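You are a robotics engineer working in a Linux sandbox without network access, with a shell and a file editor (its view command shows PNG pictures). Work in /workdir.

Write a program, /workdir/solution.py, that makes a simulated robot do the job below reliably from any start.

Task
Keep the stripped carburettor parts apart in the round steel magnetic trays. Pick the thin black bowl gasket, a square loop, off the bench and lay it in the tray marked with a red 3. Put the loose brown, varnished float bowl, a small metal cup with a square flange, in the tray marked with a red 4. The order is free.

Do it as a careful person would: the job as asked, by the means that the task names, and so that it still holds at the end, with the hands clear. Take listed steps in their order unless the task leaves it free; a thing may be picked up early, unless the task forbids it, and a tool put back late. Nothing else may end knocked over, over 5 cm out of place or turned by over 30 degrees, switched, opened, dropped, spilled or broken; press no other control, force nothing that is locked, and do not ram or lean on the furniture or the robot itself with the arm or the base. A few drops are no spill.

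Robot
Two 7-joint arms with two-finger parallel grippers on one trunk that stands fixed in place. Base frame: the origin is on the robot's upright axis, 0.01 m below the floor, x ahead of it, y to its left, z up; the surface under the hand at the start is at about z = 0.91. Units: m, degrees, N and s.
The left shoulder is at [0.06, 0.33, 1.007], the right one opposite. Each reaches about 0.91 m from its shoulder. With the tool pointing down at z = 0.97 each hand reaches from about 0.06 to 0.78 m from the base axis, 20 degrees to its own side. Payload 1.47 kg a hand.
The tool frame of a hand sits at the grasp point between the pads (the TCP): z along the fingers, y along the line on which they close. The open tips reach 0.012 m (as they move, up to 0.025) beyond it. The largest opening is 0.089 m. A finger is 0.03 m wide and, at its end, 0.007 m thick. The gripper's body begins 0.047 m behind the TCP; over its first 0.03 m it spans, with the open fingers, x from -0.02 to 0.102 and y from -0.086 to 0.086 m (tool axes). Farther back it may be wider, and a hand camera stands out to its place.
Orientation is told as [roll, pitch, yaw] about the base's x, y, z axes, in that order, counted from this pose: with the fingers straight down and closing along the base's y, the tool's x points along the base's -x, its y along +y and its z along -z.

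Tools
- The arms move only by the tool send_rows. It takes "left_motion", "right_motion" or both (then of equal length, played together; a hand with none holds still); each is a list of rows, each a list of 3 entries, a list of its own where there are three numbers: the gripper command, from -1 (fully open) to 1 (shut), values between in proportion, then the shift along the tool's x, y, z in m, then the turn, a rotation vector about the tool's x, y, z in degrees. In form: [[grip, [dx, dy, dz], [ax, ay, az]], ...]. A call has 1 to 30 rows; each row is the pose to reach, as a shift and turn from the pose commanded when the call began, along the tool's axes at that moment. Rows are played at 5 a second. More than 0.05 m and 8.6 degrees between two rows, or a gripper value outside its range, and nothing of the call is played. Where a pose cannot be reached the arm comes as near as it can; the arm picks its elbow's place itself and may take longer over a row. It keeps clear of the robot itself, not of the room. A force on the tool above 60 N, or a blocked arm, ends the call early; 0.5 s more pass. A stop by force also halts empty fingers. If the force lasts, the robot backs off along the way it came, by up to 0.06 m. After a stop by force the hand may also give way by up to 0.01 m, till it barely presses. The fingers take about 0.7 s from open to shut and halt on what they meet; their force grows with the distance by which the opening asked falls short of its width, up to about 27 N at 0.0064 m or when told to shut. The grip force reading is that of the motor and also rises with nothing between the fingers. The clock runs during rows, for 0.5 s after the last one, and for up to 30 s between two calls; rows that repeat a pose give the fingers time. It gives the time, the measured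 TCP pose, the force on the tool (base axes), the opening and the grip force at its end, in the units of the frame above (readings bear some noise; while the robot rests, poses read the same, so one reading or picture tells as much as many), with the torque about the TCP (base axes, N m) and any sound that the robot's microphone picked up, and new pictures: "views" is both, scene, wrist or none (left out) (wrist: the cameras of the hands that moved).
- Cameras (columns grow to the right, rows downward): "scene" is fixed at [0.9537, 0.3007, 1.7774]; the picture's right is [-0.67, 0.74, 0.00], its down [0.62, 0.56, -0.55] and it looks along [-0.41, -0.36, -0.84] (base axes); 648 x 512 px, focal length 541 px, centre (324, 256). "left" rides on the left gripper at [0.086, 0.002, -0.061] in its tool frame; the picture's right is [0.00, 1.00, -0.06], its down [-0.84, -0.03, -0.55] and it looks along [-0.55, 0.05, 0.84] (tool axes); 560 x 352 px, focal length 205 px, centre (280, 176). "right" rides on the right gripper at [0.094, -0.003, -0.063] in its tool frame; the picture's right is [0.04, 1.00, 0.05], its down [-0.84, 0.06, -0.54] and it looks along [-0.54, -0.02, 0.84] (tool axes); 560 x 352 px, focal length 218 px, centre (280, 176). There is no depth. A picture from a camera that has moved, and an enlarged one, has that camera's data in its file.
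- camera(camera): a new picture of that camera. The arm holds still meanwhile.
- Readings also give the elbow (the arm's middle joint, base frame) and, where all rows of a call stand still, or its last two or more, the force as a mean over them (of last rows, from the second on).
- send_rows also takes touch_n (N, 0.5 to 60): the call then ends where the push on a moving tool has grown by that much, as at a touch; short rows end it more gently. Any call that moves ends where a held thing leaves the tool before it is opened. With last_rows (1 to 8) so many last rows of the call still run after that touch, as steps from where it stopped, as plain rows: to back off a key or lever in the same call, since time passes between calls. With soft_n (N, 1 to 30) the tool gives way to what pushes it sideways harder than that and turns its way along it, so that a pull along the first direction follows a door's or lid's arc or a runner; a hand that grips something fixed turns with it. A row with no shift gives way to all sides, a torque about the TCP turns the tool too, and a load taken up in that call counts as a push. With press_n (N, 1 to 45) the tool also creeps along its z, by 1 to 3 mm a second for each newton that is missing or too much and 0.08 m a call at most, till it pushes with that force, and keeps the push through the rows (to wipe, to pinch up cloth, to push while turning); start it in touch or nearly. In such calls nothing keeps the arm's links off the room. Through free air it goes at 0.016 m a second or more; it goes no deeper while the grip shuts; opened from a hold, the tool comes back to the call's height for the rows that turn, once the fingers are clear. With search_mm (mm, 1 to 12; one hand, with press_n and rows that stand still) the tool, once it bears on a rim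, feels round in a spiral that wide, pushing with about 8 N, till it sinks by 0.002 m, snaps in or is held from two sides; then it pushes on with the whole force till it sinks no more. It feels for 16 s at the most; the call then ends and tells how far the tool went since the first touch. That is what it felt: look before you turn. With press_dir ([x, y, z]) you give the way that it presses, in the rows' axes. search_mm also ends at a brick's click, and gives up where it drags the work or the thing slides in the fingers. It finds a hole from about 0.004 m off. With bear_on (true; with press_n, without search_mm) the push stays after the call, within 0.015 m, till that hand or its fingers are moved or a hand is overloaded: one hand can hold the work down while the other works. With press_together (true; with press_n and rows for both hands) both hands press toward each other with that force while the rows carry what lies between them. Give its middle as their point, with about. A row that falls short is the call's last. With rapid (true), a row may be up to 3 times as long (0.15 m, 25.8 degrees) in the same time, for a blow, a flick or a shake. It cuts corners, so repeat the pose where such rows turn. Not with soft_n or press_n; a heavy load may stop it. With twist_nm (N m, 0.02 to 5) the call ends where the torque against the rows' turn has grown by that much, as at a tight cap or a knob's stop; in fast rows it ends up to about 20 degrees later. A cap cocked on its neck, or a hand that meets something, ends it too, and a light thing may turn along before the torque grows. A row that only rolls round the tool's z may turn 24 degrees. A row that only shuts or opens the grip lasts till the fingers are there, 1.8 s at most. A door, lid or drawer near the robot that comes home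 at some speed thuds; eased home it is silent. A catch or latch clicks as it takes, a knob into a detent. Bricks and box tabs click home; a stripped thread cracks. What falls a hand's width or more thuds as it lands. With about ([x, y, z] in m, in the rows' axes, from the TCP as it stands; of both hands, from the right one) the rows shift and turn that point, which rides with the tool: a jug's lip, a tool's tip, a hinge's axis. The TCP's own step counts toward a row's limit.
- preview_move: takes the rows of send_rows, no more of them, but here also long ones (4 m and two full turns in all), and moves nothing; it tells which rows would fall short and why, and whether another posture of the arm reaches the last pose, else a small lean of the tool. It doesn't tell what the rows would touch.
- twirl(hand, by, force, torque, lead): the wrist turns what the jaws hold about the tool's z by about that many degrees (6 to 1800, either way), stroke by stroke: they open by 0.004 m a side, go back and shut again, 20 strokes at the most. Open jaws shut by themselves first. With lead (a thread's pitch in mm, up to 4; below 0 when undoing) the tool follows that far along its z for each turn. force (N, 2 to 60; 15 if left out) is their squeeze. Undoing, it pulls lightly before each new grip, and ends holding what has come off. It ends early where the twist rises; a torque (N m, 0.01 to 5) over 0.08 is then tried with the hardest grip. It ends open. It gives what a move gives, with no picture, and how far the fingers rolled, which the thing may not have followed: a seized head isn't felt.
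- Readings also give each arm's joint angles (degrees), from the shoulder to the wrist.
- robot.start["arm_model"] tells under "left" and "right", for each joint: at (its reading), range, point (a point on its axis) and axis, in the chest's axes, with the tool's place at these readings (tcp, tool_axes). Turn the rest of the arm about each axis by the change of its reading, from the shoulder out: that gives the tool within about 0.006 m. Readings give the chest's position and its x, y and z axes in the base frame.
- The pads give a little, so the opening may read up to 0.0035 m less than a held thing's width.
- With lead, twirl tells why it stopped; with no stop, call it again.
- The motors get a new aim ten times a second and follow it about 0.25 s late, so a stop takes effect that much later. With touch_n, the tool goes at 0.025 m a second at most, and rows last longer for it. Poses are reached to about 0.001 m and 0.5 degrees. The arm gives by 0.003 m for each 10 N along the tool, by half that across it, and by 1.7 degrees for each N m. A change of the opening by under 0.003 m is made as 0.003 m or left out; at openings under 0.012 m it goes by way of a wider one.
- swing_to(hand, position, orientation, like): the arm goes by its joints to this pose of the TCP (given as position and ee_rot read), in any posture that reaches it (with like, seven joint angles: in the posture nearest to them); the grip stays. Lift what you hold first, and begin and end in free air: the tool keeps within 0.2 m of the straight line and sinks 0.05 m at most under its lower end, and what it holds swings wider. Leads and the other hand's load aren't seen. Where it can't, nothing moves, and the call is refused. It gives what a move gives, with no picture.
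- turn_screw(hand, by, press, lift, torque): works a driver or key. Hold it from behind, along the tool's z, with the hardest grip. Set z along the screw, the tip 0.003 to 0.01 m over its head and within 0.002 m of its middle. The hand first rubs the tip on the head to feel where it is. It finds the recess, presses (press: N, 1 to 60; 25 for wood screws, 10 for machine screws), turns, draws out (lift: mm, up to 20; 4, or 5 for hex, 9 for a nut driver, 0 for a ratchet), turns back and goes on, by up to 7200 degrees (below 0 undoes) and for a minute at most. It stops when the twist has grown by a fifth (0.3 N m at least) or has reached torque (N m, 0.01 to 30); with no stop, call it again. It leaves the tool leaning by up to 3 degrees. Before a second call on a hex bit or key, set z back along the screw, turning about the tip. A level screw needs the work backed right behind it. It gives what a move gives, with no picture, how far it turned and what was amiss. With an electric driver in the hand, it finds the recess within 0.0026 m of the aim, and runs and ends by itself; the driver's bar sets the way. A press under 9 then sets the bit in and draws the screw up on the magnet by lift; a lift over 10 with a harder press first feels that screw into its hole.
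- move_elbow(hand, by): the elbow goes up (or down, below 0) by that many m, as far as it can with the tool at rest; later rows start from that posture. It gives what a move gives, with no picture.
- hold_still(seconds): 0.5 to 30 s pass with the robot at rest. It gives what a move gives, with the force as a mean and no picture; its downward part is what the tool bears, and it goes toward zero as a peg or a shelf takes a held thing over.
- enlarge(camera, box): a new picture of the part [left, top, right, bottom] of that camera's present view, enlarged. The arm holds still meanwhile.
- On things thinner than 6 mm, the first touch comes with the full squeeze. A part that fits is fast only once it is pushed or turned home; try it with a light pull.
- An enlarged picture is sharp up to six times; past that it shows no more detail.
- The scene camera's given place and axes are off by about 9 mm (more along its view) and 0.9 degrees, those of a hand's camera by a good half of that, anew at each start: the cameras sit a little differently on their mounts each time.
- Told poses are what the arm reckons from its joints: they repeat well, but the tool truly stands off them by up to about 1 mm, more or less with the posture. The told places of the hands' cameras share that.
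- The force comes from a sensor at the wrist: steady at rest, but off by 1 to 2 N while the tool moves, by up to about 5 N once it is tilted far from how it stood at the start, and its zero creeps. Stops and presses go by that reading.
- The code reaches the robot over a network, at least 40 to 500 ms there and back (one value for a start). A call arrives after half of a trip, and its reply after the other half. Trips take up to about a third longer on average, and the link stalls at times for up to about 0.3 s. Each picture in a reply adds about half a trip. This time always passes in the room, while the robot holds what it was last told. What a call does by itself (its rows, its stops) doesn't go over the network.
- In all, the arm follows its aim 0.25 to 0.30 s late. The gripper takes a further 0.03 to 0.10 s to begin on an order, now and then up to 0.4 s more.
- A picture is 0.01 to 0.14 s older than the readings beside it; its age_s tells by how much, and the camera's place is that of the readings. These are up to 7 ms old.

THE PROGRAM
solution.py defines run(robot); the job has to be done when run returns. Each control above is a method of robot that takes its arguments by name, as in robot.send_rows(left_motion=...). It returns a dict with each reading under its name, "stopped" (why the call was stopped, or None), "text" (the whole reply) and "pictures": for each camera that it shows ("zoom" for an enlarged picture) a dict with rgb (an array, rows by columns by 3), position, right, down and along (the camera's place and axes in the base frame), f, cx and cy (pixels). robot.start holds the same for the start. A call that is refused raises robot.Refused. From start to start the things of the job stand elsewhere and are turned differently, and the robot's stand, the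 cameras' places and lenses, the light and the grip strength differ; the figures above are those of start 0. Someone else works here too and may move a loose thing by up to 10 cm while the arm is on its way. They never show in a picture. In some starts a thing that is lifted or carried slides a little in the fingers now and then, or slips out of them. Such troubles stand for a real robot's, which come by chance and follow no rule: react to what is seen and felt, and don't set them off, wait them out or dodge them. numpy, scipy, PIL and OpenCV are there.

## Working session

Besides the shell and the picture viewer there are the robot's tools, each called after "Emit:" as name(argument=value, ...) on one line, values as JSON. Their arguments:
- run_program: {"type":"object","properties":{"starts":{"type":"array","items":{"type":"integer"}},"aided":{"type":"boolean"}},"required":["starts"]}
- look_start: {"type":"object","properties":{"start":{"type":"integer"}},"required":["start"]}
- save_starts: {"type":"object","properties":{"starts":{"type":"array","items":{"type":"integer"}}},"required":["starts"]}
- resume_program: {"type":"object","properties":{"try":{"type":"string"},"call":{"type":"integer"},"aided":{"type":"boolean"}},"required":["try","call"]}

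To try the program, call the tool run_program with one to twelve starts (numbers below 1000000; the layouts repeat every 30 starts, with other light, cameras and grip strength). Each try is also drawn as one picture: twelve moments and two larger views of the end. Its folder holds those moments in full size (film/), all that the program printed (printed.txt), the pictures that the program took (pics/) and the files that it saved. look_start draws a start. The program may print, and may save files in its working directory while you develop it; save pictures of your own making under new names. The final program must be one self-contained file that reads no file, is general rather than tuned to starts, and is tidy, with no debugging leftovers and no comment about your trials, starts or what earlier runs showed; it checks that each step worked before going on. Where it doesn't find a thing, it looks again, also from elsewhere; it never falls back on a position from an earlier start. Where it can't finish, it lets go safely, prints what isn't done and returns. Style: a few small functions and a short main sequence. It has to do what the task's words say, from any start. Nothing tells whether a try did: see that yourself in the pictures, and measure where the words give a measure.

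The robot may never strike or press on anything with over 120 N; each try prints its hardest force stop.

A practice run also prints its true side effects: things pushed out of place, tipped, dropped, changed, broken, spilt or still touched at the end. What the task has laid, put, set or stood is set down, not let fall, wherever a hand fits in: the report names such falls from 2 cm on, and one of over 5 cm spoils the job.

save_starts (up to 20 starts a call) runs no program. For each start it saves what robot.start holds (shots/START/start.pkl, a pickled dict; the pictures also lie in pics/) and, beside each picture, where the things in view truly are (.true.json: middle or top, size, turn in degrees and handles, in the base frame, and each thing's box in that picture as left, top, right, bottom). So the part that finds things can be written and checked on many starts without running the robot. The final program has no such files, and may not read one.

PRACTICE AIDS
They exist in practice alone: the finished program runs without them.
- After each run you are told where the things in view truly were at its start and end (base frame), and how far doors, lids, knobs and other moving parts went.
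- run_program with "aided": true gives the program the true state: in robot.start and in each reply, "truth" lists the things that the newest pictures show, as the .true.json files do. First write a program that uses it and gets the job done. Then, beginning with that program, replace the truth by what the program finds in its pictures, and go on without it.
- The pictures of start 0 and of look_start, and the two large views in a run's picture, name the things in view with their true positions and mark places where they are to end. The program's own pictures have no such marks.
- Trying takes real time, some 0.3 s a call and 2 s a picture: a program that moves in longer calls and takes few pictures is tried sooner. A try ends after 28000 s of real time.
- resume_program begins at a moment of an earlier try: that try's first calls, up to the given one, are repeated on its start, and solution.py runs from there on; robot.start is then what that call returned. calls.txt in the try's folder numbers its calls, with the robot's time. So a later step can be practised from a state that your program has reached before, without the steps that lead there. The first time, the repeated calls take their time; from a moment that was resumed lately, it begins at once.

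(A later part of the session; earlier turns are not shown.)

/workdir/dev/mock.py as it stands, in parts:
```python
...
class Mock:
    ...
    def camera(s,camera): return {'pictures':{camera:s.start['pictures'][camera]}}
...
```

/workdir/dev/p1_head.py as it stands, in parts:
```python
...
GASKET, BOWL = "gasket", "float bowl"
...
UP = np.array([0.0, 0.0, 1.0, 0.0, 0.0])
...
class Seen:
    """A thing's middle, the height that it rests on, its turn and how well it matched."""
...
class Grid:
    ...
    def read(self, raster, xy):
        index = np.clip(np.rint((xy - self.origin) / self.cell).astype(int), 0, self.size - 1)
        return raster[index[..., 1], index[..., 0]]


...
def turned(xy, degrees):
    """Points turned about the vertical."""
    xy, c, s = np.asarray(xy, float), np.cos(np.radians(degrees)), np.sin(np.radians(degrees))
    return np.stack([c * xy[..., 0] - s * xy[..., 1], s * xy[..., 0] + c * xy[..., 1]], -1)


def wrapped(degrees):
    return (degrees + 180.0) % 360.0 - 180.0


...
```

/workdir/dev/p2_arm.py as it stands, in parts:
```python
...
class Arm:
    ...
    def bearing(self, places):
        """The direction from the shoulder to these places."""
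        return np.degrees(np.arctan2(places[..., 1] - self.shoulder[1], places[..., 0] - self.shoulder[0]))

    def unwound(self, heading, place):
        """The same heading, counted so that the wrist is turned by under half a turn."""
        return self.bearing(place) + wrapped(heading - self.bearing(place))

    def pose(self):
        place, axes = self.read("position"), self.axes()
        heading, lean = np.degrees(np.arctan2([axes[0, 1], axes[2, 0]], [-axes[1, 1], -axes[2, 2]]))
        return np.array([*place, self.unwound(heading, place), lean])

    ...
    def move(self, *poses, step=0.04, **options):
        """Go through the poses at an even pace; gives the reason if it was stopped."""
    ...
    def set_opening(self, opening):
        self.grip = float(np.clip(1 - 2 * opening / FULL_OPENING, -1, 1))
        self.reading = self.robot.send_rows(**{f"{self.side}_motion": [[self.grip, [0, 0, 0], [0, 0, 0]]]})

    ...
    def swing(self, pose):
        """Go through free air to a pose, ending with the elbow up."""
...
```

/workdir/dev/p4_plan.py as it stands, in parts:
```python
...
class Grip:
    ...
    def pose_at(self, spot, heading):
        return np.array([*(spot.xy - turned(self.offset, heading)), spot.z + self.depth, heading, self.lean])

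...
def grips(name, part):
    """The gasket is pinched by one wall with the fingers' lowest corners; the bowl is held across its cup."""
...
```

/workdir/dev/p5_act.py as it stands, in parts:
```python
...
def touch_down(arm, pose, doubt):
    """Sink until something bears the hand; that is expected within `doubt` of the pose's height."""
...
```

```bash
cd /workdir && cat > dev/exp2.py <<'EOF'

import sys
G='hardened old gasket'
def tr(r): return {t['name']:t for t in r['truth']}
def rel(arm,r):
    t=tr(r).get(G)
    if not t: return None
    p=arm.pose(); return np.r_[1000*turned(np.array(t['centre'][:2])-p[:2],-p[3]),1000*(t['centre'][2]-p[2]),wrapped(4*(t['yaw']-p[3]))/4,t['tilt']]
def run(robot):
    sys.stdout=open('log.txt','w',buffering=1)
    arms=[Arm(robot,'left'),Arm(robot,'right')]
    for a in arms: a.swing(np.array((0.42,0.36,1.2,-25,45))*[1,a.sign,1,a.sign,1])
    def get():
        for c in ('scene','left','right'):
            T=tr(robot.camera(camera=c))
            if G in T: return T
    T=get(); home=np.array(T[G]['centre'][:2]); bench=T[G]['centre'][2]-.001
    arm=arms[0] if home[1]>-.02 else arms[1]
    for cyc in range(9):
        lean=(25,38,15)[cyc%3]
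        t=get()[G]; part=Seen(np.array(t['centre'][:2]),bench,t['yaw'])
        gs=[g for g in grips(GASKET,part) if g.lean==lean]
        g=min(gs,key=lambda g:abs(wrapped(g.heading-arm.bearing(part.xy))))
        pick=g.pose_at(part,arm.unwound(g.heading,part.xy))
        if cyc==0: arm.move(pick+.2*UP)
        arm.move(pick+.03*UP); arm.set_opening(g.opening)
        try: touch_down(arm,pick,.004)
        except Failed as e: print(e); break
        arm.move(arm.pose()-.0015*UP); arm.set_opening(0)
        r0=rel(arm,arm.reading); print('CYC',cyc,'lean',lean,'t',arm.reading['time_s'],'w',arm.read('width'),r0.round(1))
        d=turned((0,.13),arm.bearing(pick))
        seq=[pick+.02*UP,pick+.075*UP]+[pick+.075*UP+np.r_[s*d,0,20*s,0] for s in (-1,0,-1,0,-1,0)]
        out=[]
        for P in seq:
            st=arm.move(P,step=.03 if len(out)>1 else .01)
            r=rel(arm,arm.reading); out.append(' '.join(f'{v:.0f}' for v in r-r0) if r is not None else '?')
            if st: out.append('!!'+st[:70]+f' t={arm.reading["time_s"]}'); break
        print('    ',' | '.join(out))
        if not st:
            try: touch_down(arm,pick,.004)
            except Failed as e: print(e)
        arm.set_opening(.016); arm.move(arm.pose()+.03*UP)
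EOF
cat dev/p1_head.py dev/p2_arm.py dev/p4_plan.py dev/p5_act.py dev/exp2.py > solution.py
```

```text
(no output)
```

Emit:
run_program(starts=[23,53,83,113,143,173], aided=true)

```text
start 23: the program ran to its end; ended at 236 s after 166 calls; force stops 0; side effects: none; picture: runs/014_start23/film.png
truly, at the start (base frame, m): hardened old gasket middle [0.371, -0.078, 0.892], turned 139.0 degrees; magnetic tray 3 top [0.845, 0.179, 0.902], turned -85.0 degrees; spare float bowl middle [0.417, 0.036, 0.92], turned -114.0 degrees; magnetic tray 4 top [0.856, 0.02, 0.902], turned -84.0 degrees; steel washer middle [0.494, -0.12, 0.892], turned -74.0 degrees; steel washer middle [0.526, -0.077, 0.892], turned -49.0 degrees; choke lever middle [0.554, 0.253, 0.965], turned to -0.0 degrees (shut 0.0, open 72.0); steel washer middle [0.569, -0.137, 0.892], turned -38.0 degrees; throttle lever middle [0.604, 0.25, 0.992], turned to -0.0 degrees (shut 0.0, open 55.0); float bowl middle [0.542, 0.201, 0.908], turned -78.0 degrees; float bowl middle [0.527, 0.275, 0.908], turned -78.0 degrees; carburettor bank middle [0.584, 0.248, 0.945], turned -78.0 degrees; jet spanner middle [0.582, -0.234, 0.893], turned 9.0 degrees; top cover middle [0.635, 0.22, 0.995], turned -78.0 degrees; top cover middle [0.62, 0.294, 0.995], turned -78.0 degrees; float bowl middle [0.557, 0.128, 0.908], turned -78.0 degrees
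truly, at the end (base frame, m): hardened old gasket middle [0.45, -0.137, 0.892], turned -172.0 degrees; magnetic tray 3 top [0.845, 0.179, 0.902], turned -85.0 degrees; spare float bowl middle [0.417, 0.036, 0.92], turned -114.0 degrees; magnetic tray 4 top [0.856, 0.02, 0.902], turned -84.0 degrees; steel washer middle [0.494, -0.12, 0.892], turned -74.0 degrees; steel washer middle [0.526, -0.077, 0.892], turned -49.0 degrees; steel washer middle [0.569, -0.137, 0.892], turned -38.0 degrees; jet spanner middle [0.582, -0.234, 0.893], turned 9.0 degrees; float bowl middle [0.557, 0.128, 0.908], turned -78.0 degrees; top cover middle [0.605, 0.368, 0.995], turned -78.0 degrees; choke lever middle [0.554, 0.253, 0.965], turned to -0.0 degrees (shut 0.0, open 72.0); top cover middle [0.62, 0.294, 0.995], turned -78.0 degrees; throttle lever middle [0.604, 0.25, 0.992], turned to -0.0 degrees (shut 0.0, open 55.0); float bowl middle [0.512, 0.349, 0.908], turned -78.0 degrees; cross-head screwdriver middle [0.794, -0.15, 0.904], turned -172.0 degrees; float bowl middle [0.527, 0.275, 0.908], turned -78.0 degrees
truly, parts that move: choke lever turns from 0 (shut) to 72 (open) degrees: -0 at the start, -0 to -0 on the way, -0 at the end; throttle lever turns from 0 (shut) to 55 (open) degrees: -0 at the start, -0 to -0 on the way, -0 at the end; caliper slider slides from 0 (shut) to 150 (open) mm: 60 at the start, 60 to 60 on the way, 60 at the end

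start 53: the program ran to its end; ended at 266 s after 175 calls; force stops 0; side effects: none; picture: runs/014_start53/film.png
truly, at the start (base frame, m): hardened old gasket middle [0.371, -0.078, 0.892], turned 139.0 degrees; magnetic tray 3 top [0.845, 0.179, 0.902], turned -85.0 degrees; spare float bowl middle [0.417, 0.036, 0.92], turned -114.0 degrees; magnetic tray 4 top [0.856, 0.02, 0.902], turned -84.0 degrees; choke lever middle [0.554, 0.253, 0.965], turned to -0.0 degrees (shut 0.0, open 72.0); float bowl middle [0.542, 0.201, 0.908], turned -78.0 degrees; throttle lever middle [0.604, 0.25, 0.992], turned to -0.0 degrees (shut 0.0, open 55.0); float bowl middle [0.557, 0.128, 0.908], turned -78.0 degrees; float bowl middle [0.527, 0.275, 0.908], turned -78.0 degrees; carburettor bank middle [0.584, 0.248, 0.945], turned -78.0 degrees; top cover middle [0.635, 0.22, 0.995], turned -78.0 degrees; top cover middle [0.65, 0.147, 0.995], turned -78.0 degrees; top cover middle [0.62, 0.294, 0.995], turned -78.0 degrees; float bowl middle [0.512, 0.349, 0.908], turned -78.0 degrees; steel washer middle [0.494, -0.12, 0.892], turned -74.0 degrees; steel washer middle [0.526, -0.077, 0.892], turned -49.0 degrees
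truly, at the end (base frame, m): hardened old gasket middle [0.374, -0.073, 0.892], turned 140.0 degrees; magnetic tray 3 top [0.845, 0.179, 0.902], turned -85.0 degrees; spare float bowl middle [0.417, 0.036, 0.92], turned -114.0 degrees; magnetic tray 4 top [0.856, 0.02, 0.902], turned -84.0 degrees; steel washer middle [0.494, -0.12, 0.892], turned -74.0 degrees; steel washer middle [0.526, -0.077, 0.892], turned -49.0 degrees; steel washer middle [0.569, -0.137, 0.892], turned -38.0 degrees; top cover middle [0.605, 0.368, 0.995], turned -78.0 degrees; float bowl middle [0.557, 0.128, 0.908], turned -78.0 degrees; choke lever middle [0.554, 0.253, 0.965], turned to -0.0 degrees (shut 0.0, open 72.0); top cover middle [0.62, 0.294, 0.995], turned -78.0 degrees; throttle lever middle [0.604, 0.25, 0.992], turned to -0.0 degrees (shut 0.0, open 55.0); jet spanner middle [0.582, -0.234, 0.893], turned 9.0 degrees; float bowl middle [0.512, 0.349, 0.908], turned -78.0 degrees; carburettor bank middle [0.584, 0.248, 0.945], turned -78.0 degrees; float bowl middle [0.527, 0.275, 0.908], turned -78.0 degrees
truly, parts that move: choke lever turns from 0 (shut) to 72 (open) degrees: -0 at the start, -0 to -0 on the way, -0 at the end; throttle lever turns from 0 (shut) to 55 (open) degrees: -0 at the start, -0 to -0 on the way, -0 at the end; caliper slider slides from 0 (shut) to 150 (open) mm: 60 at the start, 60 to 60 on the way, 60 at the end

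start 83: the program ran to its end; ended at 216 s after 137 calls; force stops 0; side effects: old gasket was dropped, not set down; hardened old gasket was let fall 7 cm into its place; picture: runs/014_start83/film.png
truly, at the start (base frame, m): hardened old gasket middle [0.371, -0.078, 0.892], turned 139.0 degrees; magnetic tray 3 top [0.845, 0.179, 0.902], turned -85.0 degrees; spare float bowl middle [0.417, 0.036, 0.92], turned -114.0 degrees; magnetic tray 4 top [0.856, 0.02, 0.902], turned -84.0 degrees; steel washer middle [0.494, -0.12, 0.892], turned -74.0 degrees; steel washer middle [0.526, -0.077, 0.892], turned -49.0 degrees; choke lever middle [0.554, 0.253, 0.965], turned to -0.0 degrees (shut 0.0, open 72.0); steel washer middle [0.569, -0.137, 0.892], turned -38.0 degrees; throttle lever middle [0.604, 0.25, 0.992], turned to -0.0 degrees (shut 0.0, open 55.0); jet spanner middle [0.582, -0.234, 0.893], turned 9.0 degrees; carburettor bank middle [0.584, 0.248, 0.945], turned -78.0 degrees; top cover middle [0.635, 0.22, 0.995], turned -78.0 degrees; float bowl middle [0.542, 0.201, 0.908], turned -78.0 degrees; top cover middle [0.62, 0.294, 0.995], turned -78.0 degrees; float bowl middle [0.527, 0.275, 0.908], turned -78.0 degrees; top cover middle [0.65, 0.147, 0.995], turned -78.0 degrees
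truly, at the end (base frame, m): hardened old gasket middle [0.511, -0.239, 0.894], turned -140.0 degrees; magnetic tray 3 top [0.845, 0.179, 0.902], turned -85.0 degrees; spare float bowl middle [0.417, 0.036, 0.92], turned -114.0 degrees; magnetic tray 4 top [0.856, 0.02, 0.902], turned -84.0 degrees; steel washer middle [0.494, -0.12, 0.892], turned -74.0 degrees; jet spanner middle [0.583, -0.234, 0.893], turned 9.0 degrees; steel washer middle [0.569, -0.137, 0.892], turned -38.0 degrees; steel washer middle [0.526, -0.077, 0.892], turned -49.0 degrees; top cover middle [0.605, 0.368, 0.995], turned -78.0 degrees; cover screw middle [0.603, 0.387, 0.988], turned -78.0 degrees; choke lever middle [0.554, 0.253, 0.965], turned to -0.0 degrees (shut 0.0, open 72.0); top cover middle [0.62, 0.294, 0.995], turned -78.0 degrees; cross-head screwdriver middle [0.794, -0.15, 0.904], turned -172.0 degrees; throttle lever middle [0.604, 0.25, 0.992], turned to -0.0 degrees (shut 0.0, open 55.0); float bowl middle [0.512, 0.349, 0.908], turned -78.0 degrees; flat screwdriver middle [0.807, -0.214, 0.904], turned -177.0 degrees
truly, parts that move: choke lever turns from 0 (shut) to 72 (open) degrees: -0 at the start, -0 to -0 on the way, -0 at the end; throttle lever turns from 0 (shut) to 55 (open) degrees: -0 at the start, -0 to -0 on the way, -0 at the end; first drain screw turns from 0 (shut) to 360 (open) degrees: 0 at the start, 0 to 0 on the way, 0 at the end

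start 113: the program ran to its end; ended at 203 s after 134 calls; force stops 0; side effects: hardened old gasket was let fall 5 cm into its place; picture: runs/014_start113/film.png
truly, at the start (base frame, m): hardened old gasket middle [0.371, -0.078, 0.892], turned 139.0 degrees; magnetic tray 3 top [0.845, 0.179, 0.902], turned -85.0 degrees; spare float bowl middle [0.417, 0.036, 0.92], turned -114.0 degrees; magnetic tray 4 top [0.856, 0.02, 0.902], turned -84.0 degrees; steel washer middle [0.494, -0.12, 0.892], turned -74.0 degrees; choke lever middle [0.554, 0.253, 0.965], turned to -0.0 degrees (shut 0.0, open 72.0); steel washer middle [0.526, -0.077, 0.892], turned -49.0 degrees; throttle lever middle [0.604, 0.25, 0.992], turned to -0.0 degrees (shut 0.0, open 55.0); float bowl middle [0.527, 0.275, 0.908], turned -78.0 degrees; float bowl middle [0.542, 0.201, 0.908], turned -78.0 degrees; steel washer middle [0.569, -0.137, 0.892], turned -38.0 degrees; carburettor bank middle [0.584, 0.248, 0.945], turned -78.0 degrees; float bowl middle [0.512, 0.349, 0.908], turned -78.0 degrees; jet spanner middle [0.582, -0.234, 0.893], turned 9.0 degrees; top cover middle [0.62, 0.294, 0.995], turned -78.0 degrees; top cover middle [0.635, 0.22, 0.995], turned -78.0 degrees
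truly, at the end (base frame, m): hardened old gasket middle [0.55, -0.546, 0.901], turned -107.0 degrees; magnetic tray 3 top [0.845, 0.179, 0.902], turned -85.0 degrees; spare float bowl middle [0.417, 0.036, 0.92], turned -114.0 degrees; magnetic tray 4 top [0.856, 0.02, 0.902], turned -84.0 degrees; caliper slider middle [0.574, -0.543, 0.897], slid to 0.06 (shut 0.0, open 0.15); digital caliper middle [0.582, -0.563, 0.896], turned -130.0 degrees; grease brush middle [0.722, -0.427, 0.895], turned 2.0 degrees; grease tin lid middle [0.777, -0.558, 0.922], turned -86.0 degrees; grease tin middle [0.777, -0.558, 0.908], turned -86.0 degrees; brass brush middle [0.723, -0.351, 0.902], turned 24.0 degrees; top cover middle [0.605, 0.368, 0.995], turned -78.0 degrees; cover screw middle [0.603, 0.387, 0.988], turned -78.0 degrees; cover screw middle [0.611, 0.35, 0.988], turned -78.0 degrees; jet spanner middle [0.582, -0.234, 0.893], turned 9.0 degrees; choke lever middle [0.554, 0.253, 0.965], turned to -0.0 degrees (shut 0.0, open 72.0); top cover middle [0.62, 0.294, 0.995], turned -78.0 degrees
truly, parts that move: choke lever turns from 0 (shut) to 72 (open) degrees: -0 at the start, -0 to -0 on the way, -0 at the end; throttle lever turns from 0 (shut) to 55 (open) degrees: -0 at the start, -0 to -0 on the way, -0 at the end; caliper slider slides from 0 (shut) to 150 (open) mm: 60 at the start, 60 to 60 on the way, 60 at the end

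start 143: the program ran to its end; ended at 235 s after 162 calls; force stops 0; side effects: none; picture: runs/014_start143/film.png
truly, at the start (base frame, m): hardened old gasket middle [0.371, -0.078, 0.892], turned 139.0 degrees; magnetic tray 3 top [0.845, 0.179, 0.902], turned -85.0 degrees; spare float bowl middle [0.417, 0.036, 0.92], turned -114.0 degrees; magnetic tray 4 top [0.856, 0.02, 0.902], turned -84.0 degrees; steel washer middle [0.494, -0.12, 0.892], turned -74.0 degrees; steel washer middle [0.526, -0.077, 0.892], turned -49.0 degrees; steel washer middle [0.569, -0.137, 0.892], turned -38.0 degrees; jet spanner middle [0.582, -0.234, 0.893], turned 9.0 degrees; choke lever middle [0.554, 0.253, 0.965], turned to -0.0 degrees (shut 0.0, open 72.0); throttle lever middle [0.604, 0.25, 0.992], turned to -0.0 degrees (shut 0.0, open 55.0); carburettor bank middle [0.584, 0.248, 0.945], turned -78.0 degrees; float bowl middle [0.527, 0.275, 0.908], turned -78.0 degrees; float bowl middle [0.542, 0.201, 0.908], turned -78.0 degrees; top cover middle [0.62, 0.294, 0.995], turned -78.0 degrees; top cover middle [0.635, 0.22, 0.995], turned -78.0 degrees; float bowl middle [0.512, 0.349, 0.908], turned -78.0 degrees
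truly, at the end (base frame, m): hardened old gasket middle [0.533, -0.239, 0.894], turned 128.0 degrees; magnetic tray 3 top [0.845, 0.179, 0.902], turned -85.0 degrees; spare float bowl middle [0.417, 0.036, 0.92], turned -114.0 degrees; magnetic tray 4 top [0.856, 0.02, 0.902], turned -84.0 degrees; jet spanner middle [0.583, -0.234, 0.893], turned 9.0 degrees; steel washer middle [0.509, -0.12, 0.892], turned -74.0 degrees; steel washer middle [0.569, -0.137, 0.892], turned -38.0 degrees; steel washer middle [0.526, -0.077, 0.892], turned -49.0 degrees; cross-head screwdriver middle [0.794, -0.15, 0.904], turned -172.0 degrees; flat screwdriver middle [0.807, -0.214, 0.904], turned -177.0 degrees; brass brush middle [0.723, -0.351, 0.902], turned 24.0 degrees; top cover middle [0.605, 0.368, 0.995], turned -78.0 degrees; choke lever middle [0.554, 0.253, 0.965], turned to -0.0 degrees (shut 0.0, open 72.0); top cover middle [0.62, 0.294, 0.995], turned -78.0 degrees; throttle lever middle [0.604, 0.25, 0.992], turned to -0.0 degrees (shut 0.0, open 55.0); float bowl middle [0.512, 0.349, 0.908], turned -78.0 degrees
truly, parts that move: choke lever turns from 0 (shut) to 72 (open) degrees: -0 at the start, -0 to -0 on the way, -0 at the end; throttle lever turns from 0 (shut) to 55 (open) degrees: -0 at the start, -0 to -0 on the way, -0 at the end; caliper slider slides from 0 (shut) to 150 (open) mm: 60 at the start, 60 to 60 on the way, 60 at the end

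start 173: the program ran to its end; ended at 264 s after 160 calls; force stops 0; side effects: hardened old gasket was let fall 2 cm into its place; picture: runs/014_start173/film.png
truly, at the start (base frame, m): hardened old gasket middle [0.371, -0.078, 0.892], turned 139.0 degrees; magnetic tray 3 top [0.845, 0.178, 0.902], turned -85.0 degrees; spare float bowl middle [0.417, 0.036, 0.92], turned -114.0 degrees; magnetic tray 4 top [0.856, 0.02, 0.902], turned -84.0 degrees; steel washer middle [0.494, -0.12, 0.892], turned -74.0 degrees; choke lever middle [0.554, 0.252, 0.965], turned to -0.0 degrees (shut 0.0, open 72.0); steel washer middle [0.526, -0.077, 0.892], turned -49.0 degrees; float bowl middle [0.542, 0.201, 0.908], turned -78.0 degrees; throttle lever middle [0.604, 0.249, 0.992], turned to -0.0 degrees (shut 0.0, open 55.0); float bowl middle [0.527, 0.275, 0.908], turned -78.0 degrees; float bowl middle [0.557, 0.127, 0.908], turned -78.0 degrees; carburettor bank middle [0.584, 0.248, 0.945], turned -78.0 degrees; steel washer middle [0.569, -0.137, 0.892], turned -38.0 degrees; top cover middle [0.635, 0.22, 0.995], turned -78.0 degrees; first drain screw middle [0.509, 0.324, 0.898], turned to 0.0 degrees (shut 0.0, open 360.0); top cover middle [0.62, 0.294, 0.995], turned -78.0 degrees
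truly, at the end (base frame, m): hardened old gasket middle [0.391, -0.079, 0.892], turned 167.0 degrees; magnetic tray 3 top [0.845, 0.178, 0.902], turned -85.0 degrees; spare float bowl middle [0.417, 0.036, 0.92], turned -114.0 degrees; magnetic tray 4 top [0.856, 0.02, 0.902], turned -84.0 degrees; steel washer middle [0.494, -0.12, 0.892], turned -74.0 degrees; steel washer middle [0.526, -0.077, 0.892], turned -49.0 degrees; steel washer middle [0.569, -0.137, 0.892], turned -38.0 degrees; top cover middle [0.605, 0.368, 0.995], turned -78.0 degrees; choke lever middle [0.554, 0.252, 0.965], turned to -0.0 degrees (shut 0.0, open 72.0); top cover middle [0.62, 0.294, 0.995], turned -78.0 degrees; jet spanner middle [0.582, -0.234, 0.893], turned 9.0 degrees; throttle lever middle [0.604, 0.249, 0.992], turned to -0.0 degrees (shut 0.0, open 55.0); float bowl middle [0.557, 0.127, 0.908], turned -78.0 degrees; float bowl middle [0.512, 0.348, 0.908], turned -78.0 degrees; carburettor bank middle [0.584, 0.248, 0.945], turned -78.0 degrees; float bowl middle [0.527, 0.275, 0.908], turned -78.0 degrees
truly, parts that move: choke lever turns from 0 (shut) to 72 (open) degrees: -0 at the start, -0 to -0 on the way, -0 at the end; throttle lever turns from 0 (shut) to 55 (open) degrees: -0 at the start, -0 to -0 on the way, -0 at the end; first drain screw turns from 0 (shut) to 360 (open) degrees: 0 at the start, 0 to 0 on the way, 0 at the end
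```

```bash
cd /workdir && for d in runs/014_*; do echo == $d; cat $d/log.txt | cut -c1-220; done
```

```text
== runs/014_start113
CYC 0 lean 25 t 18.6 w 0.0026 [  9.9 -32.4 -27.7   0.2   0. ]
     0 -1 -0 0 1 | -0 -0 -0 -0 1 | 1 -1 -0 0 1 | 0 -1 -2 -1 4 | 5 86 -70 35 7 | !!stopped in row 5 (right hand): the held thing left the tool; the comma t=27.3
CYC 1 lean 38 t 39.2 w 0.0026 [ 17.9 -32.5 -27.7   0.    0. ]
     0 -1 -2 -0 5 | -0 -1 -3 -0 5 | -0 0 -3 1 5 | 0 -1 -4 -0 5 | 1 1 -3 2 5 | -15 -42 -75 8 1 | !!stopped in row 5 (right hand): the held thing left the tool; the comma t=49.7
CYC 2 lean 15 t 63.1 w 0.0033 [  8.8 -28.6 -25.6  -0.8   1. ]
     -0 -1 -1 1 1 | -1 0 -2 0 1 | 0 0 -2 1 1 | 47 -103 -76 38 1 | !!stopped in row 5 (right hand): the held thing left the tool; the comma t=69.9
CYC 3 lean 25 t 81.8 w 0.0026 [ 14.1 -28.5 -27.7  -0.1   0. ]
     -0 0 -1 -0 1 | -1 0 -1 -0 1 | -0 0 -1 0 1 | -0 -0 -0 0 1 | -0 0 -1 0 1 | -1 0 -1 -0 1 | -0 0 -1 0 2 | -0 -0 0 -0 1
CYC 4 lean 38 t 112.4 w 0.0026 [ 21.6 -27.9 -27.8   0.1   0. ]
     -1 0 -2 0 3 | -1 -1 -2 0 3 | 33 19 -74 -29 3 | !!stopped in row 5 (right hand): the held thing left the tool; the comma t=117.8
CYC 5 lean 15 t 129.7 w 0.0026 [  5.6 -33.5 -26.8   0.    0. ]
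     0 1 0 -0 1 | -0 0 -0 -0 1 | 0 1 -0 -0 1 | -0 0 -0 -1 1 | 0 0 -3 -0 4 | 47 8 -71 0 5 | !!stopped in row 5 (right hand): the held thing left the tool; the comma t=140.1
CYC 6 lean 25 t 151.1 w 0.0026 [ 11.8 -33.5 -27.8   0.9   0. ]
     -0 -0 -1 -0 1 | -1 0 -1 -0 1 | 0 1 -1 -1 1 | 1 0 -0 -0 1 | -0 1 -1 -1 1 | 0 0 -1 -1 1 | 0 0 -1 -0 1 | 1 0 -1 -1 1
CYC 7 lean 38 t 181.7 w 0.0026 [ 17.3 -32.9 -27.4  -0.2   0. ]
     0 0 -1 0 1 | 0 0 -1 -0 1 | 31 -24 -58 39 26 | !!stopped in row 5 (right hand): the held thing left the tool; the comma t=186.6
CYC 8 lean 15 t 199.4 w 0.0 [  4.6 -31.  -18.2  -4.6  21. ]
     2 -1 -19 2 -4 | !!stopped in row 2 (right hand): the held thing left the tool; the comma t=200.4
== runs/014_start143
CYC 0 lean 25 t 17.2 w 0.0029 [ 10.5 -32.8 -27.4   0.    0. ]
     -0 -0 -1 -0 1 | 0 0 -1 0 1 | -1 -0 -3 -1 3 | 1 1 -6 2 7 | 2 0 -6 2 7 | 4 3 -8 8 11 | 16 62 -76 25 0 | !!stopped in row 1 (right hand): the held thing left the tool; the comma t=27.8
CYC 1 lean 38 t 37.9 w 0.0029 [ 18.2 -33.  -27.1   0.    0. ]
     -1 -0 -1 0 2 | -1 1 -1 0 2 | -1 0 -1 -0 2 | -1 0 -0 -0 2 | -0 0 -0 0 2 | -0 1 0 -0 2 | 0 -0 1 0 2 | -0 0 1 -0 3
CYC 2 lean 15 t 66.4 w 0.0029 [  5.8 -33.2 -26.4   0.    0. ]
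     -0 0 -1 0 1 | -0 1 -1 0 1 | 13 -5 -75 -2 0 | !!stopped in row 5 (right hand): the held thing left the tool; the comma t=71.0
CYC 3 lean 25 t 80.6 w 0.0029 [ 10.2 -32.3 -27.6   1.    0. ]
     -0 -0 0 -0 0 | 0 -0 0 -0 1 | 0 -0 -1 -1 1 | 0 0 -3 -0 4 | 1 -0 -3 0 4 | 1 0 -2 0 4 | 21 4 -74 8 3 | !!stopped in row 5 (right hand): the held thing left the tool; the comma t=92.0
CYC 4 lean 38 t 101.9 w 0.0029 [ 16.3 -32.7 -25.5  -0.1   3. ]
     1 0 -1 1 0 | 1 0 -1 1 0 | 1 -0 -0 0 0 | 1 0 -1 1 0 | 1 -0 -1 0 -1 | 1 -0 -1 1 -1 | 1 -0 -1 0 -1 | 2 0 -1 1 -1
CYC 5 lean 15 t 129.9 w 0.0029 [  5.1 -33.1 -24.3  -0.1   3. ]
     0 -0 -1 -0 0 | -0 0 -1 1 0 | 1 1 -2 0 0 | 1 0 -2 -0 0 | 0 1 -1 0 0 | 0 1 -2 -0 -1 | 1 1 -2 0 -1 | 1 1 -3 1 0
CYC 6 lean 25 t 157.8 w 0.0029 [ 11.2 -32.2 -25.4   0.1   3. ]
     0 -0 -1 -0 0 | -0 -0 -2 1 -1 | 1 -1 -1 -0 0 | 1 -1 -2 0 -2 | 0 -0 -1 -0 -2 | 0 -1 -1 -0 -2 | 0 -1 -2 0 -2 | 0 -1 -2 -0 -2
CYC 7 lean 38 t 185.6 w 0.0029 [ 16.7 -33.  -25.4  -0.2   3. ]
     -0 0 -1 -0 -1 | 0 -0 -1 0 -1 | 1 0 -1 0 -1 | 0 0 -2 -0 -1 | 0 -0 -2 0 -1 | 1 1 -2 0 -1 | 0 -0 -2 0 -1 | 1 0 -2 0 -1
CYC 8 lean 15 t 214.2 w 0.0029 [  5.2 -32.4 -24.4   0.1   3. ]
     0 0 -1 0 0 | -0 0 -2 0 0 | -0 -0 -1 1 0 | 1 -0 -1 0 0 | 1 -1 -2 1 0 | 0 -0 -1 1 0 | 1 -0 -1 1 0 | 0 0 -3 0 0
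== runs/014_start173
CYC 0 lean 25 t 19.1 w 0.0027 [ 10.3 -32.1 -27.3   0.1   0. ]
     -0 -1 -0 0 1 | 0 -1 -1 -0 1 | -0 -0 -1 -0 1 | 16 -15 -75 32 1 | !!stopped in row 5 (right hand): the held thing left the tool; the comma t=26.0
CYC 1 lean 38 t 39.9 w 0.0027 [ 19.1 -32.7 -27.4   0.    0. ]
     -1 -0 -0 0 2 | -1 0 -1 0 2 | -0 0 -1 0 2 | -0 -0 -2 -0 2 | 0 -0 -1 -0 2 | 0 0 -2 0 2 | -0 1 -1 -0 2 | 0 -0 -2 0 2
CYC 2 lean 15 t 71.3 w 0.0027 [  6.1 -33.3 -26.6  -1.1   0. ]
     -0 1 0 1 1 | 1 0 -1 2 2 | 1 1 -2 1 2 | 1 1 -1 1 2 | 1 0 -2 1 3 | 1 0 -2 1 2 | 0 0 -1 1 3 | -0 1 -2 1 3
CYC 3 lean 25 t 102.5 w 0.0027 [ 10.8 -32.1 -27.5   0.1   0. ]
     -0 0 -1 -0 2 | -1 -1 -0 -2 1 | -1 -1 -0 -1 1 | -1 -1 -0 -1 2 | -1 -1 -1 -1 2 | -1 -1 -1 -1 1 | -0 -0 -1 -2 2 | -0 -1 -1 -2 2
CYC 4 lean 38 t 133.6 w 0.0027 [ 17.3 -33.1 -27.5  -0.8   0. ]
     1 1 -0 1 1 | 0 0 -1 -0 1 | -0 1 -1 -0 1 | 0 1 -1 -0 1 | 0 -0 -1 -0 1 | -2 -1 0 -5 4 | -5 -2 2 -8 6 | -4 -1 2 -9 6
CYC 5 lean 15 t 165.5 w 0.0027 [  5.8 -32.  -26.7   0.1   0. ]
     -1 -0 -1 1 1 | 0 -1 -0 0 1 | -1 -1 -1 -0 2 | -1 -1 -3 -0 4 | -1 -0 -6 -0 10 | -0 -0 -6 1 9 | -1 -0 -6 1 10 | -0 0 -6 1 9
CYC 6 lean 25 t 195.3 w 0.0027 [ 10.8 -32.4 -27.4  -0.2   0. ]
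     -1 -0 0 -1 1 | -0 -1 -1 0 2 | 0 0 -1 0 2 | 1 -1 -1 0 1 | 0 -0 -1 0 2 | 1 -0 -1 0 2 | 1 -1 -1 0 2 | 1 0 -1 0 2
CYC 7 lean 38 t 226.8 w 0.0027 [ 16.8 -32.7 -27.4  -1.    1. ]
     -0 -0 -1 -0 0 | -1 0 -1 -0 0 | 0 0 -1 -0 0 | 1 -1 -0 0 0 | -0 0 -0 0 0 | -0 0 0 1 1 | 1 -0 -0 0 1 | 1 0 1 0 1
CYC 8 lean 15 t 258.3 w 0.0027 [  6.1 -32.8 -26.1   1.1   0. ]
     -1 1 -1 0 1 | -4 -3 -59 -3 0 | !!stopped in row 5 (right hand): the held thing left the tool; the comma t=261.2
== runs/014_start23
CYC 0 lean 25 t 16.6 w 0.0028 [ 10.3 -32.5 -27.5   0.3   0. ]
     0 -0 -0 0 1 | 0 0 -0 0 1 | 1 -0 -1 0 1 | 0 -1 -0 -0 1 | 1 -0 -1 1 1 | 1 -1 -1 -0 2 | 1 0 -1 -0 2 | 1 0 -1 1 2
CYC 1 lean 38 t 43.6 w 0.0028 [ 17.7 -32.9 -27.5  -0.2   0. ]
     -1 0 -1 -1 1 | 0 -1 -1 0 2 | -0 -0 -2 0 2 | 1 -0 -2 1 2 | 0 -0 -2 -0 3 | 1 -0 -1 0 2 | 1 0 -1 -0 2 | 0 0 -1 0 2
CYC 2 lean 15 t 70.8 w 0.0028 [  5.7 -32.6 -26.6  -0.1   0. ]
     -0 0 -0 -0 1 | -0 -0 -1 0 1 | -0 1 -1 -0 1 | -0 -0 -0 0 1 | -0 -0 -1 0 1 | 0 -0 -1 0 1 | 0 -1 -1 -0 1 | 0 0 -1 0 1
CYC 3 lean 25 t 97.5 w 0.0028 [ 11.1 -32.6 -27.5  -1.    0. ]
     -0 -0 -1 0 1 | 0 -0 -1 0 1 | 0 0 -3 2 4 | 2 2 -5 5 8 | 3 1 -5 5 7 | 3 2 -5 6 8 | 3 1 -5 5 7 | 3 1 -4 4 7
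CYC 4 lean 38 t 124.2 w 0.0028 [ 16.8 -33.4 -27.4  -1.1   0. ]
     0 0 -1 0 2 | -0 0 -2 -0 3 | 1 0 -2 -0 2 | 20 -43 -74 20 4 | !!stopped in row 5 (right hand): the held thing left the tool; the comma t=130.1
CYC 5 lean 15 t 139.6 w 0.0028 [  6.6 -33.1 -26.6   1.1   0. ]
     -0 0 0 -0 1 | -0 1 -1 -0 1 | -1 0 -1 -0 1 | 0 1 -0 -0 1 | -0 0 -6 -1 8 | 0 1 -6 -1 9 | -0 1 -6 -1 8 | 0 0 -5 -1 8
CYC 6 lean 25 t 164.7 w 0.0028 [ 10.8 -32.6 -27.4  -0.    0. ]
     0 -0 -0 -0 1 | 1 0 -1 0 2 | 0 0 -1 0 1 | 1 -0 -1 -0 1 | 0 -0 -1 0 2 | 1 -0 -1 -0 1 | 1 -1 -1 -0 1 | 1 0 -2 -0 3
CYC 7 lean 38 t 193.7 w 0.0028 [ 21.3 -28.2 -27.5  -1.2   0. ]
     0 0 -0 0 1 | 0 -0 -1 0 1 | -0 -0 -1 0 1 | 0 -1 0 0 1 | 0 -0 -0 1 1 | 0 -1 0 1 1 | -0 -1 -0 0 2 | 19 -29 -67 18 13 | !!stopped in row 5 (right hand): the held thing left the tool; the comma t=206.2
CYC 8 lean 15 t 215.8 w 0.0028 [  8.6 -28.3 -26.4   0.    0. ]
     -0 -1 -0 0 1 | -0 -1 -1 0 2 | 0 -1 -1 -0 1 | 1 0 -4 0 5 | 1 -0 -3 0 4 | 1 1 -3 1 5 | 1 0 -3 1 4 | 1 1 -5 1 8
== runs/014_start53
CYC 0 lean 25 t 17.5 w 0.0027 [  9.9 -32.4 -28.3   0.    0. ]
     0 -0 -1 0 1 | 1 0 -1 0 2 | 1 -1 -2 -0 2 | 1 -1 -1 0 2 | 1 -0 -1 0 2 | 1 -0 -1 0 2 | 1 -1 -1 -0 2 | 1 0 -1 0 2
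CYC 1 lean 38 t 45.8 w 0.0027 [ 17.2 -32.6 -27.3  -0.3   1. ]
     1 0 0 1 1 | 1 -0 -1 1 1 | 1 -0 -1 0 1 | 1 0 0 0 1 | 1 -0 -0 0 1 | 2 -0 0 0 1 | 1 -1 0 0 1 | 1 -0 -0 0 1
CYC 2 lean 15 t 74.2 w 0.0027 [  6.5 -32.5 -27.2   0.2   0. ]
     -1 -1 -1 -1 1 | -0 -0 -1 -0 2 | 0 -1 -1 -0 2 | 1 -1 -1 -0 2 | 1 -0 -1 -0 1 | 1 -0 -1 0 1 | 1 -0 -1 -0 1 | 1 -0 -1 -0 1
CYC 3 lean 25 t 102.3 w 0.0027 [ 11.3 -32.8 -28.3  -0.1   0. ]
     -0 0 -1 -1 1 | 1 0 -1 -0 1 | -0 -0 -1 -1 1 | 1 -0 -0 -0 1 | 0 0 -1 -1 1 | 0 0 -1 -0 1 | 1 -0 -1 -0 2 | 1 -0 -1 -0 2
CYC 4 lean 38 t 131.2 w 0.0027 [ 18.  -32.5 -27.3   0.2   1. ]
     -0 -1 -0 0 1 | 0 -0 -1 -0 1 | -1 -0 -1 -0 1 | -0 -0 -0 -0 1 | 0 1 -1 -0 1 | -0 0 -1 -0 1 | 1 -0 -1 0 1 | 1 -0 -0 0 1
CYC 5 lean 15 t 160.2 w 0.0027 [  6.2 -32.5 -27.2   0.    0. ]
     -0 -0 -1 -0 2 | -0 -1 -1 -0 1 | -0 -0 -1 -0 1 | 0 -1 -1 -0 1 | 0 -1 -1 -0 1 | 1 -0 -0 0 1 | 1 -1 -1 -0 1 | 1 -0 -1 0 2
CYC 6 lean 25 t 188.8 w 0.0027 [ 10.9 -32.9 -28.4   0.9   0. ]
     0 -0 -1 -1 1 | 1 -0 -0 -1 1 | -0 0 -0 -0 1 | 1 0 -1 0 1 | 0 0 -1 0 2 | 0 -0 -1 -0 2 | 0 0 -1 -0 2 | 1 0 -1 -1 3
CYC 7 lean 38 t 217.0 w 0.0027 [ 17.1 -32.8 -28.3  -0.9   0. ]
     0 0 1 0 2 | 1 0 1 1 2 | 1 0 1 1 2 | 0 0 0 0 2 | 1 0 0 1 2 | 2 0 2 1 3 | 1 0 0 1 2 | 1 -0 1 0 3
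CYC 8 lean 15 t 245.4 w 0.0027 [  5.5 -32.7 -27.3  -0.1   0. ]
     -1 -0 -0 0 1 | -1 -0 -0 -0 1 | -0 -0 -1 0 1 | -0 -0 -1 -0 1 | -0 -0 -0 -1 1 | 0 0 -1 0 1 | 0 -0 -0 -0 1 | 0 1 -1 0 2
== runs/014_start83
CYC 0 lean 25 t 20.0 w 0.0027 [  9.9 -33.4 -27.2  -0.1   0. ]
     0 -1 -1 0 1 | 0 0 -0 0 1 | 1 -0 -2 -0 3 | -0 0 -4 -1 7 | -0 0 -5 -1 7 | 0 -0 -4 -1 6 | 0 1 -6 -1 10 | -15 -6 -76 0 1 | !!stopped in row 5 (right hand): the held thing left the tool; the comma t=34.3
CYC 1 lean 38 t 46.2 w 0.0027 [ 16.6 -33.5 -27.2  -1.1   0. ]
     -0 0 -1 0 1 | 1 -0 -1 0 1 | 0 1 -1 0 1 | 1 -0 -0 0 1 | 1 -0 -0 1 1 | 16 -27 -76 36 0 | !!stopped in row 5 (right hand): the held thing left the tool; the comma t=56.9
CYC 2 lean 15 t 69.9 w 0.0027 [  8.6 -28.  -26.5   0.    0. ]
     -0 0 -1 0 1 | 0 0 -0 -0 1 | -0 0 -0 -0 1 | 1 -3 -16 1 8 | -8 2 -76 4 0 | !!stopped in row 1 (right hand): the held thing left the tool; the comma t=78.0
CYC 3 lean 25 t 89.7 w 0.0027 [ 14.1 -28.7 -27.1  -1.    0. ]
     0 1 -0 -0 1 | -0 1 -1 0 1 | 1 0 -1 0 2 | 0 1 -1 -0 1 | 1 0 -0 0 1 | 0 0 -1 -0 2 | -1 -0 0 -3 3 | -1 -0 -0 -3 3
CYC 4 lean 38 t 121.7 w 0.0027 [ 21.5 -28.2 -27.1  -0.9   0. ]
     -0 0 -0 0 1 | -0 0 -1 0 1 | 0 0 -1 0 1 | 1 1 -4 2 3 | -1 25 -76 40 0 | !!stopped in row 1 (right hand): the held thing left the tool; the comma t=129.8
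CYC 5 lean 15 t 142.4 w 0.0027 [  8.4 -28.9 -26.2  -0.7   0. ]
     0 0 -1 1 1 | 14 18 -76 30 0 | !!stopped in row 6 (right hand): the held thing left the tool; the comma t=145.8
CYC 6 lean 25 t 158.2 w 0.0027 [ 14.4 -29.5 -27.2  -0.3   0. ]
     1 0 -20 6 0 | !!stopped in row 3 (right hand): the held thing left the tool; the comma t=159.8
CYC 7 lean 38 t 171.6 w 0.0027 [ 21.5 -29.5 -27.3   1.1   0. ]
     -1 0 -1 -0 1 | -1 0 -1 0 2 | -0 0 -1 -0 2 | -0 1 -1 -0 2 | -1 1 -1 0 2 | 0 1 -1 -0 2 | -0 1 -1 -1 2 | -0 0 -0 -2 2
CYC 8 lean 15 t 203.9 w 0.0027 [  9.6 -29.5 -26.3  -0.9   0. ]
     0 -0 -1 -0 1 | 1 1 -1 0 1 | -0 -0 -1 0 1 | 0 1 -1 1 1 | -3 -18 -74 5 3 | !!stopped in row 5 (right hand): the held thing left the tool; the comma t=213.2
```

```bash
cd /workdir
cat > dev/exp3.py <<'EOF'

import sys
G='spare float bowl'
def tr(r): return {t['name']:t for t in r['truth']}
def rel(arm,r):
    t=tr(r).get(G)
    if not t: return None
    p=arm.pose(); return np.r_[1000*turned(np.array(t['centre'][:2])-p[:2],-p[3]),1000*(t['centre'][2]-p[2]),wrapped(4*(t['yaw']-p[3]))/4,t['tilt']]
def run(robot):
    sys.stdout=open('log.txt','w',buffering=1)
    arms=[Arm(robot,'left'),Arm(robot,'right')]
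    for a in arms: a.swing(np.array((0.42,0.36,1.2,-25,45))*[1,a.sign,1,a.sign,1])
    def get():
        for c in ('scene','left','right'):
            T=tr(robot.camera(camera=c))
            if G in T: return T
    T=get(); home=np.array(T[G]['centre'][:2]); bench=T[G]['centre'][2]-.029
    arm=arms[1]
    for cyc in range(6):
        lean=(25,38)[cyc%2]
        t=get()[G]; part=Seen(np.array(t['centre'][:2]),bench,t['yaw'])
        if t['tilt']>10: print('TIPPED',t); break
        gs=[g for g in grips(BOWL,part) if g.lean==lean and g.cost==0]
        g=min(gs,key=lambda g:abs(wrapped(g.heading-arm.bearing(part.xy))))
        pick=g.pose_at(part,arm.unwound(g.heading,part.xy))
        if cyc==0: arm.move(pick+.2*UP)
        arm.move(pick+.07*UP); arm.set_opening(g.opening)
        arm.move(pick); arm.set_opening(0)
        r0=rel(arm,arm.reading); print('CYC',cyc,'lean',lean,'t',arm.reading['time_s'],'w',arm.read('width'),r0.round(1))
        d=np.array((0,.13))
        seq=[pick+.02*UP,pick+.06*UP]+[pick+.06*UP+np.r_[s*d,0,20*s,0] for s in (-1,0,-1,0,-1,0)]
        out=[]
        for P in seq:
            st=arm.move(P,step=.03 if len(out)>1 else .01)
            r=rel(arm,arm.reading); out.append(' '.join(f'{v:.0f}' for v in r-r0) if r is not None else '?')
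            if st: out.append('!!'+st[:70]+f' t={arm.reading["time_s"]}'); break
        print('    ',' | '.join(out),arm.read('width'))
        if not st:
            try: touch_down(arm,pick,.004)
            except Failed as e: print(e)
        arm.set_opening(.088); arm.move(arm.pose()+.07*UP)
EOF
cat dev/p1_head.py dev/p2_arm.py dev/p4_plan.py dev/p5_act.py dev/exp3.py > solution.py
```

```text
(no output)
```

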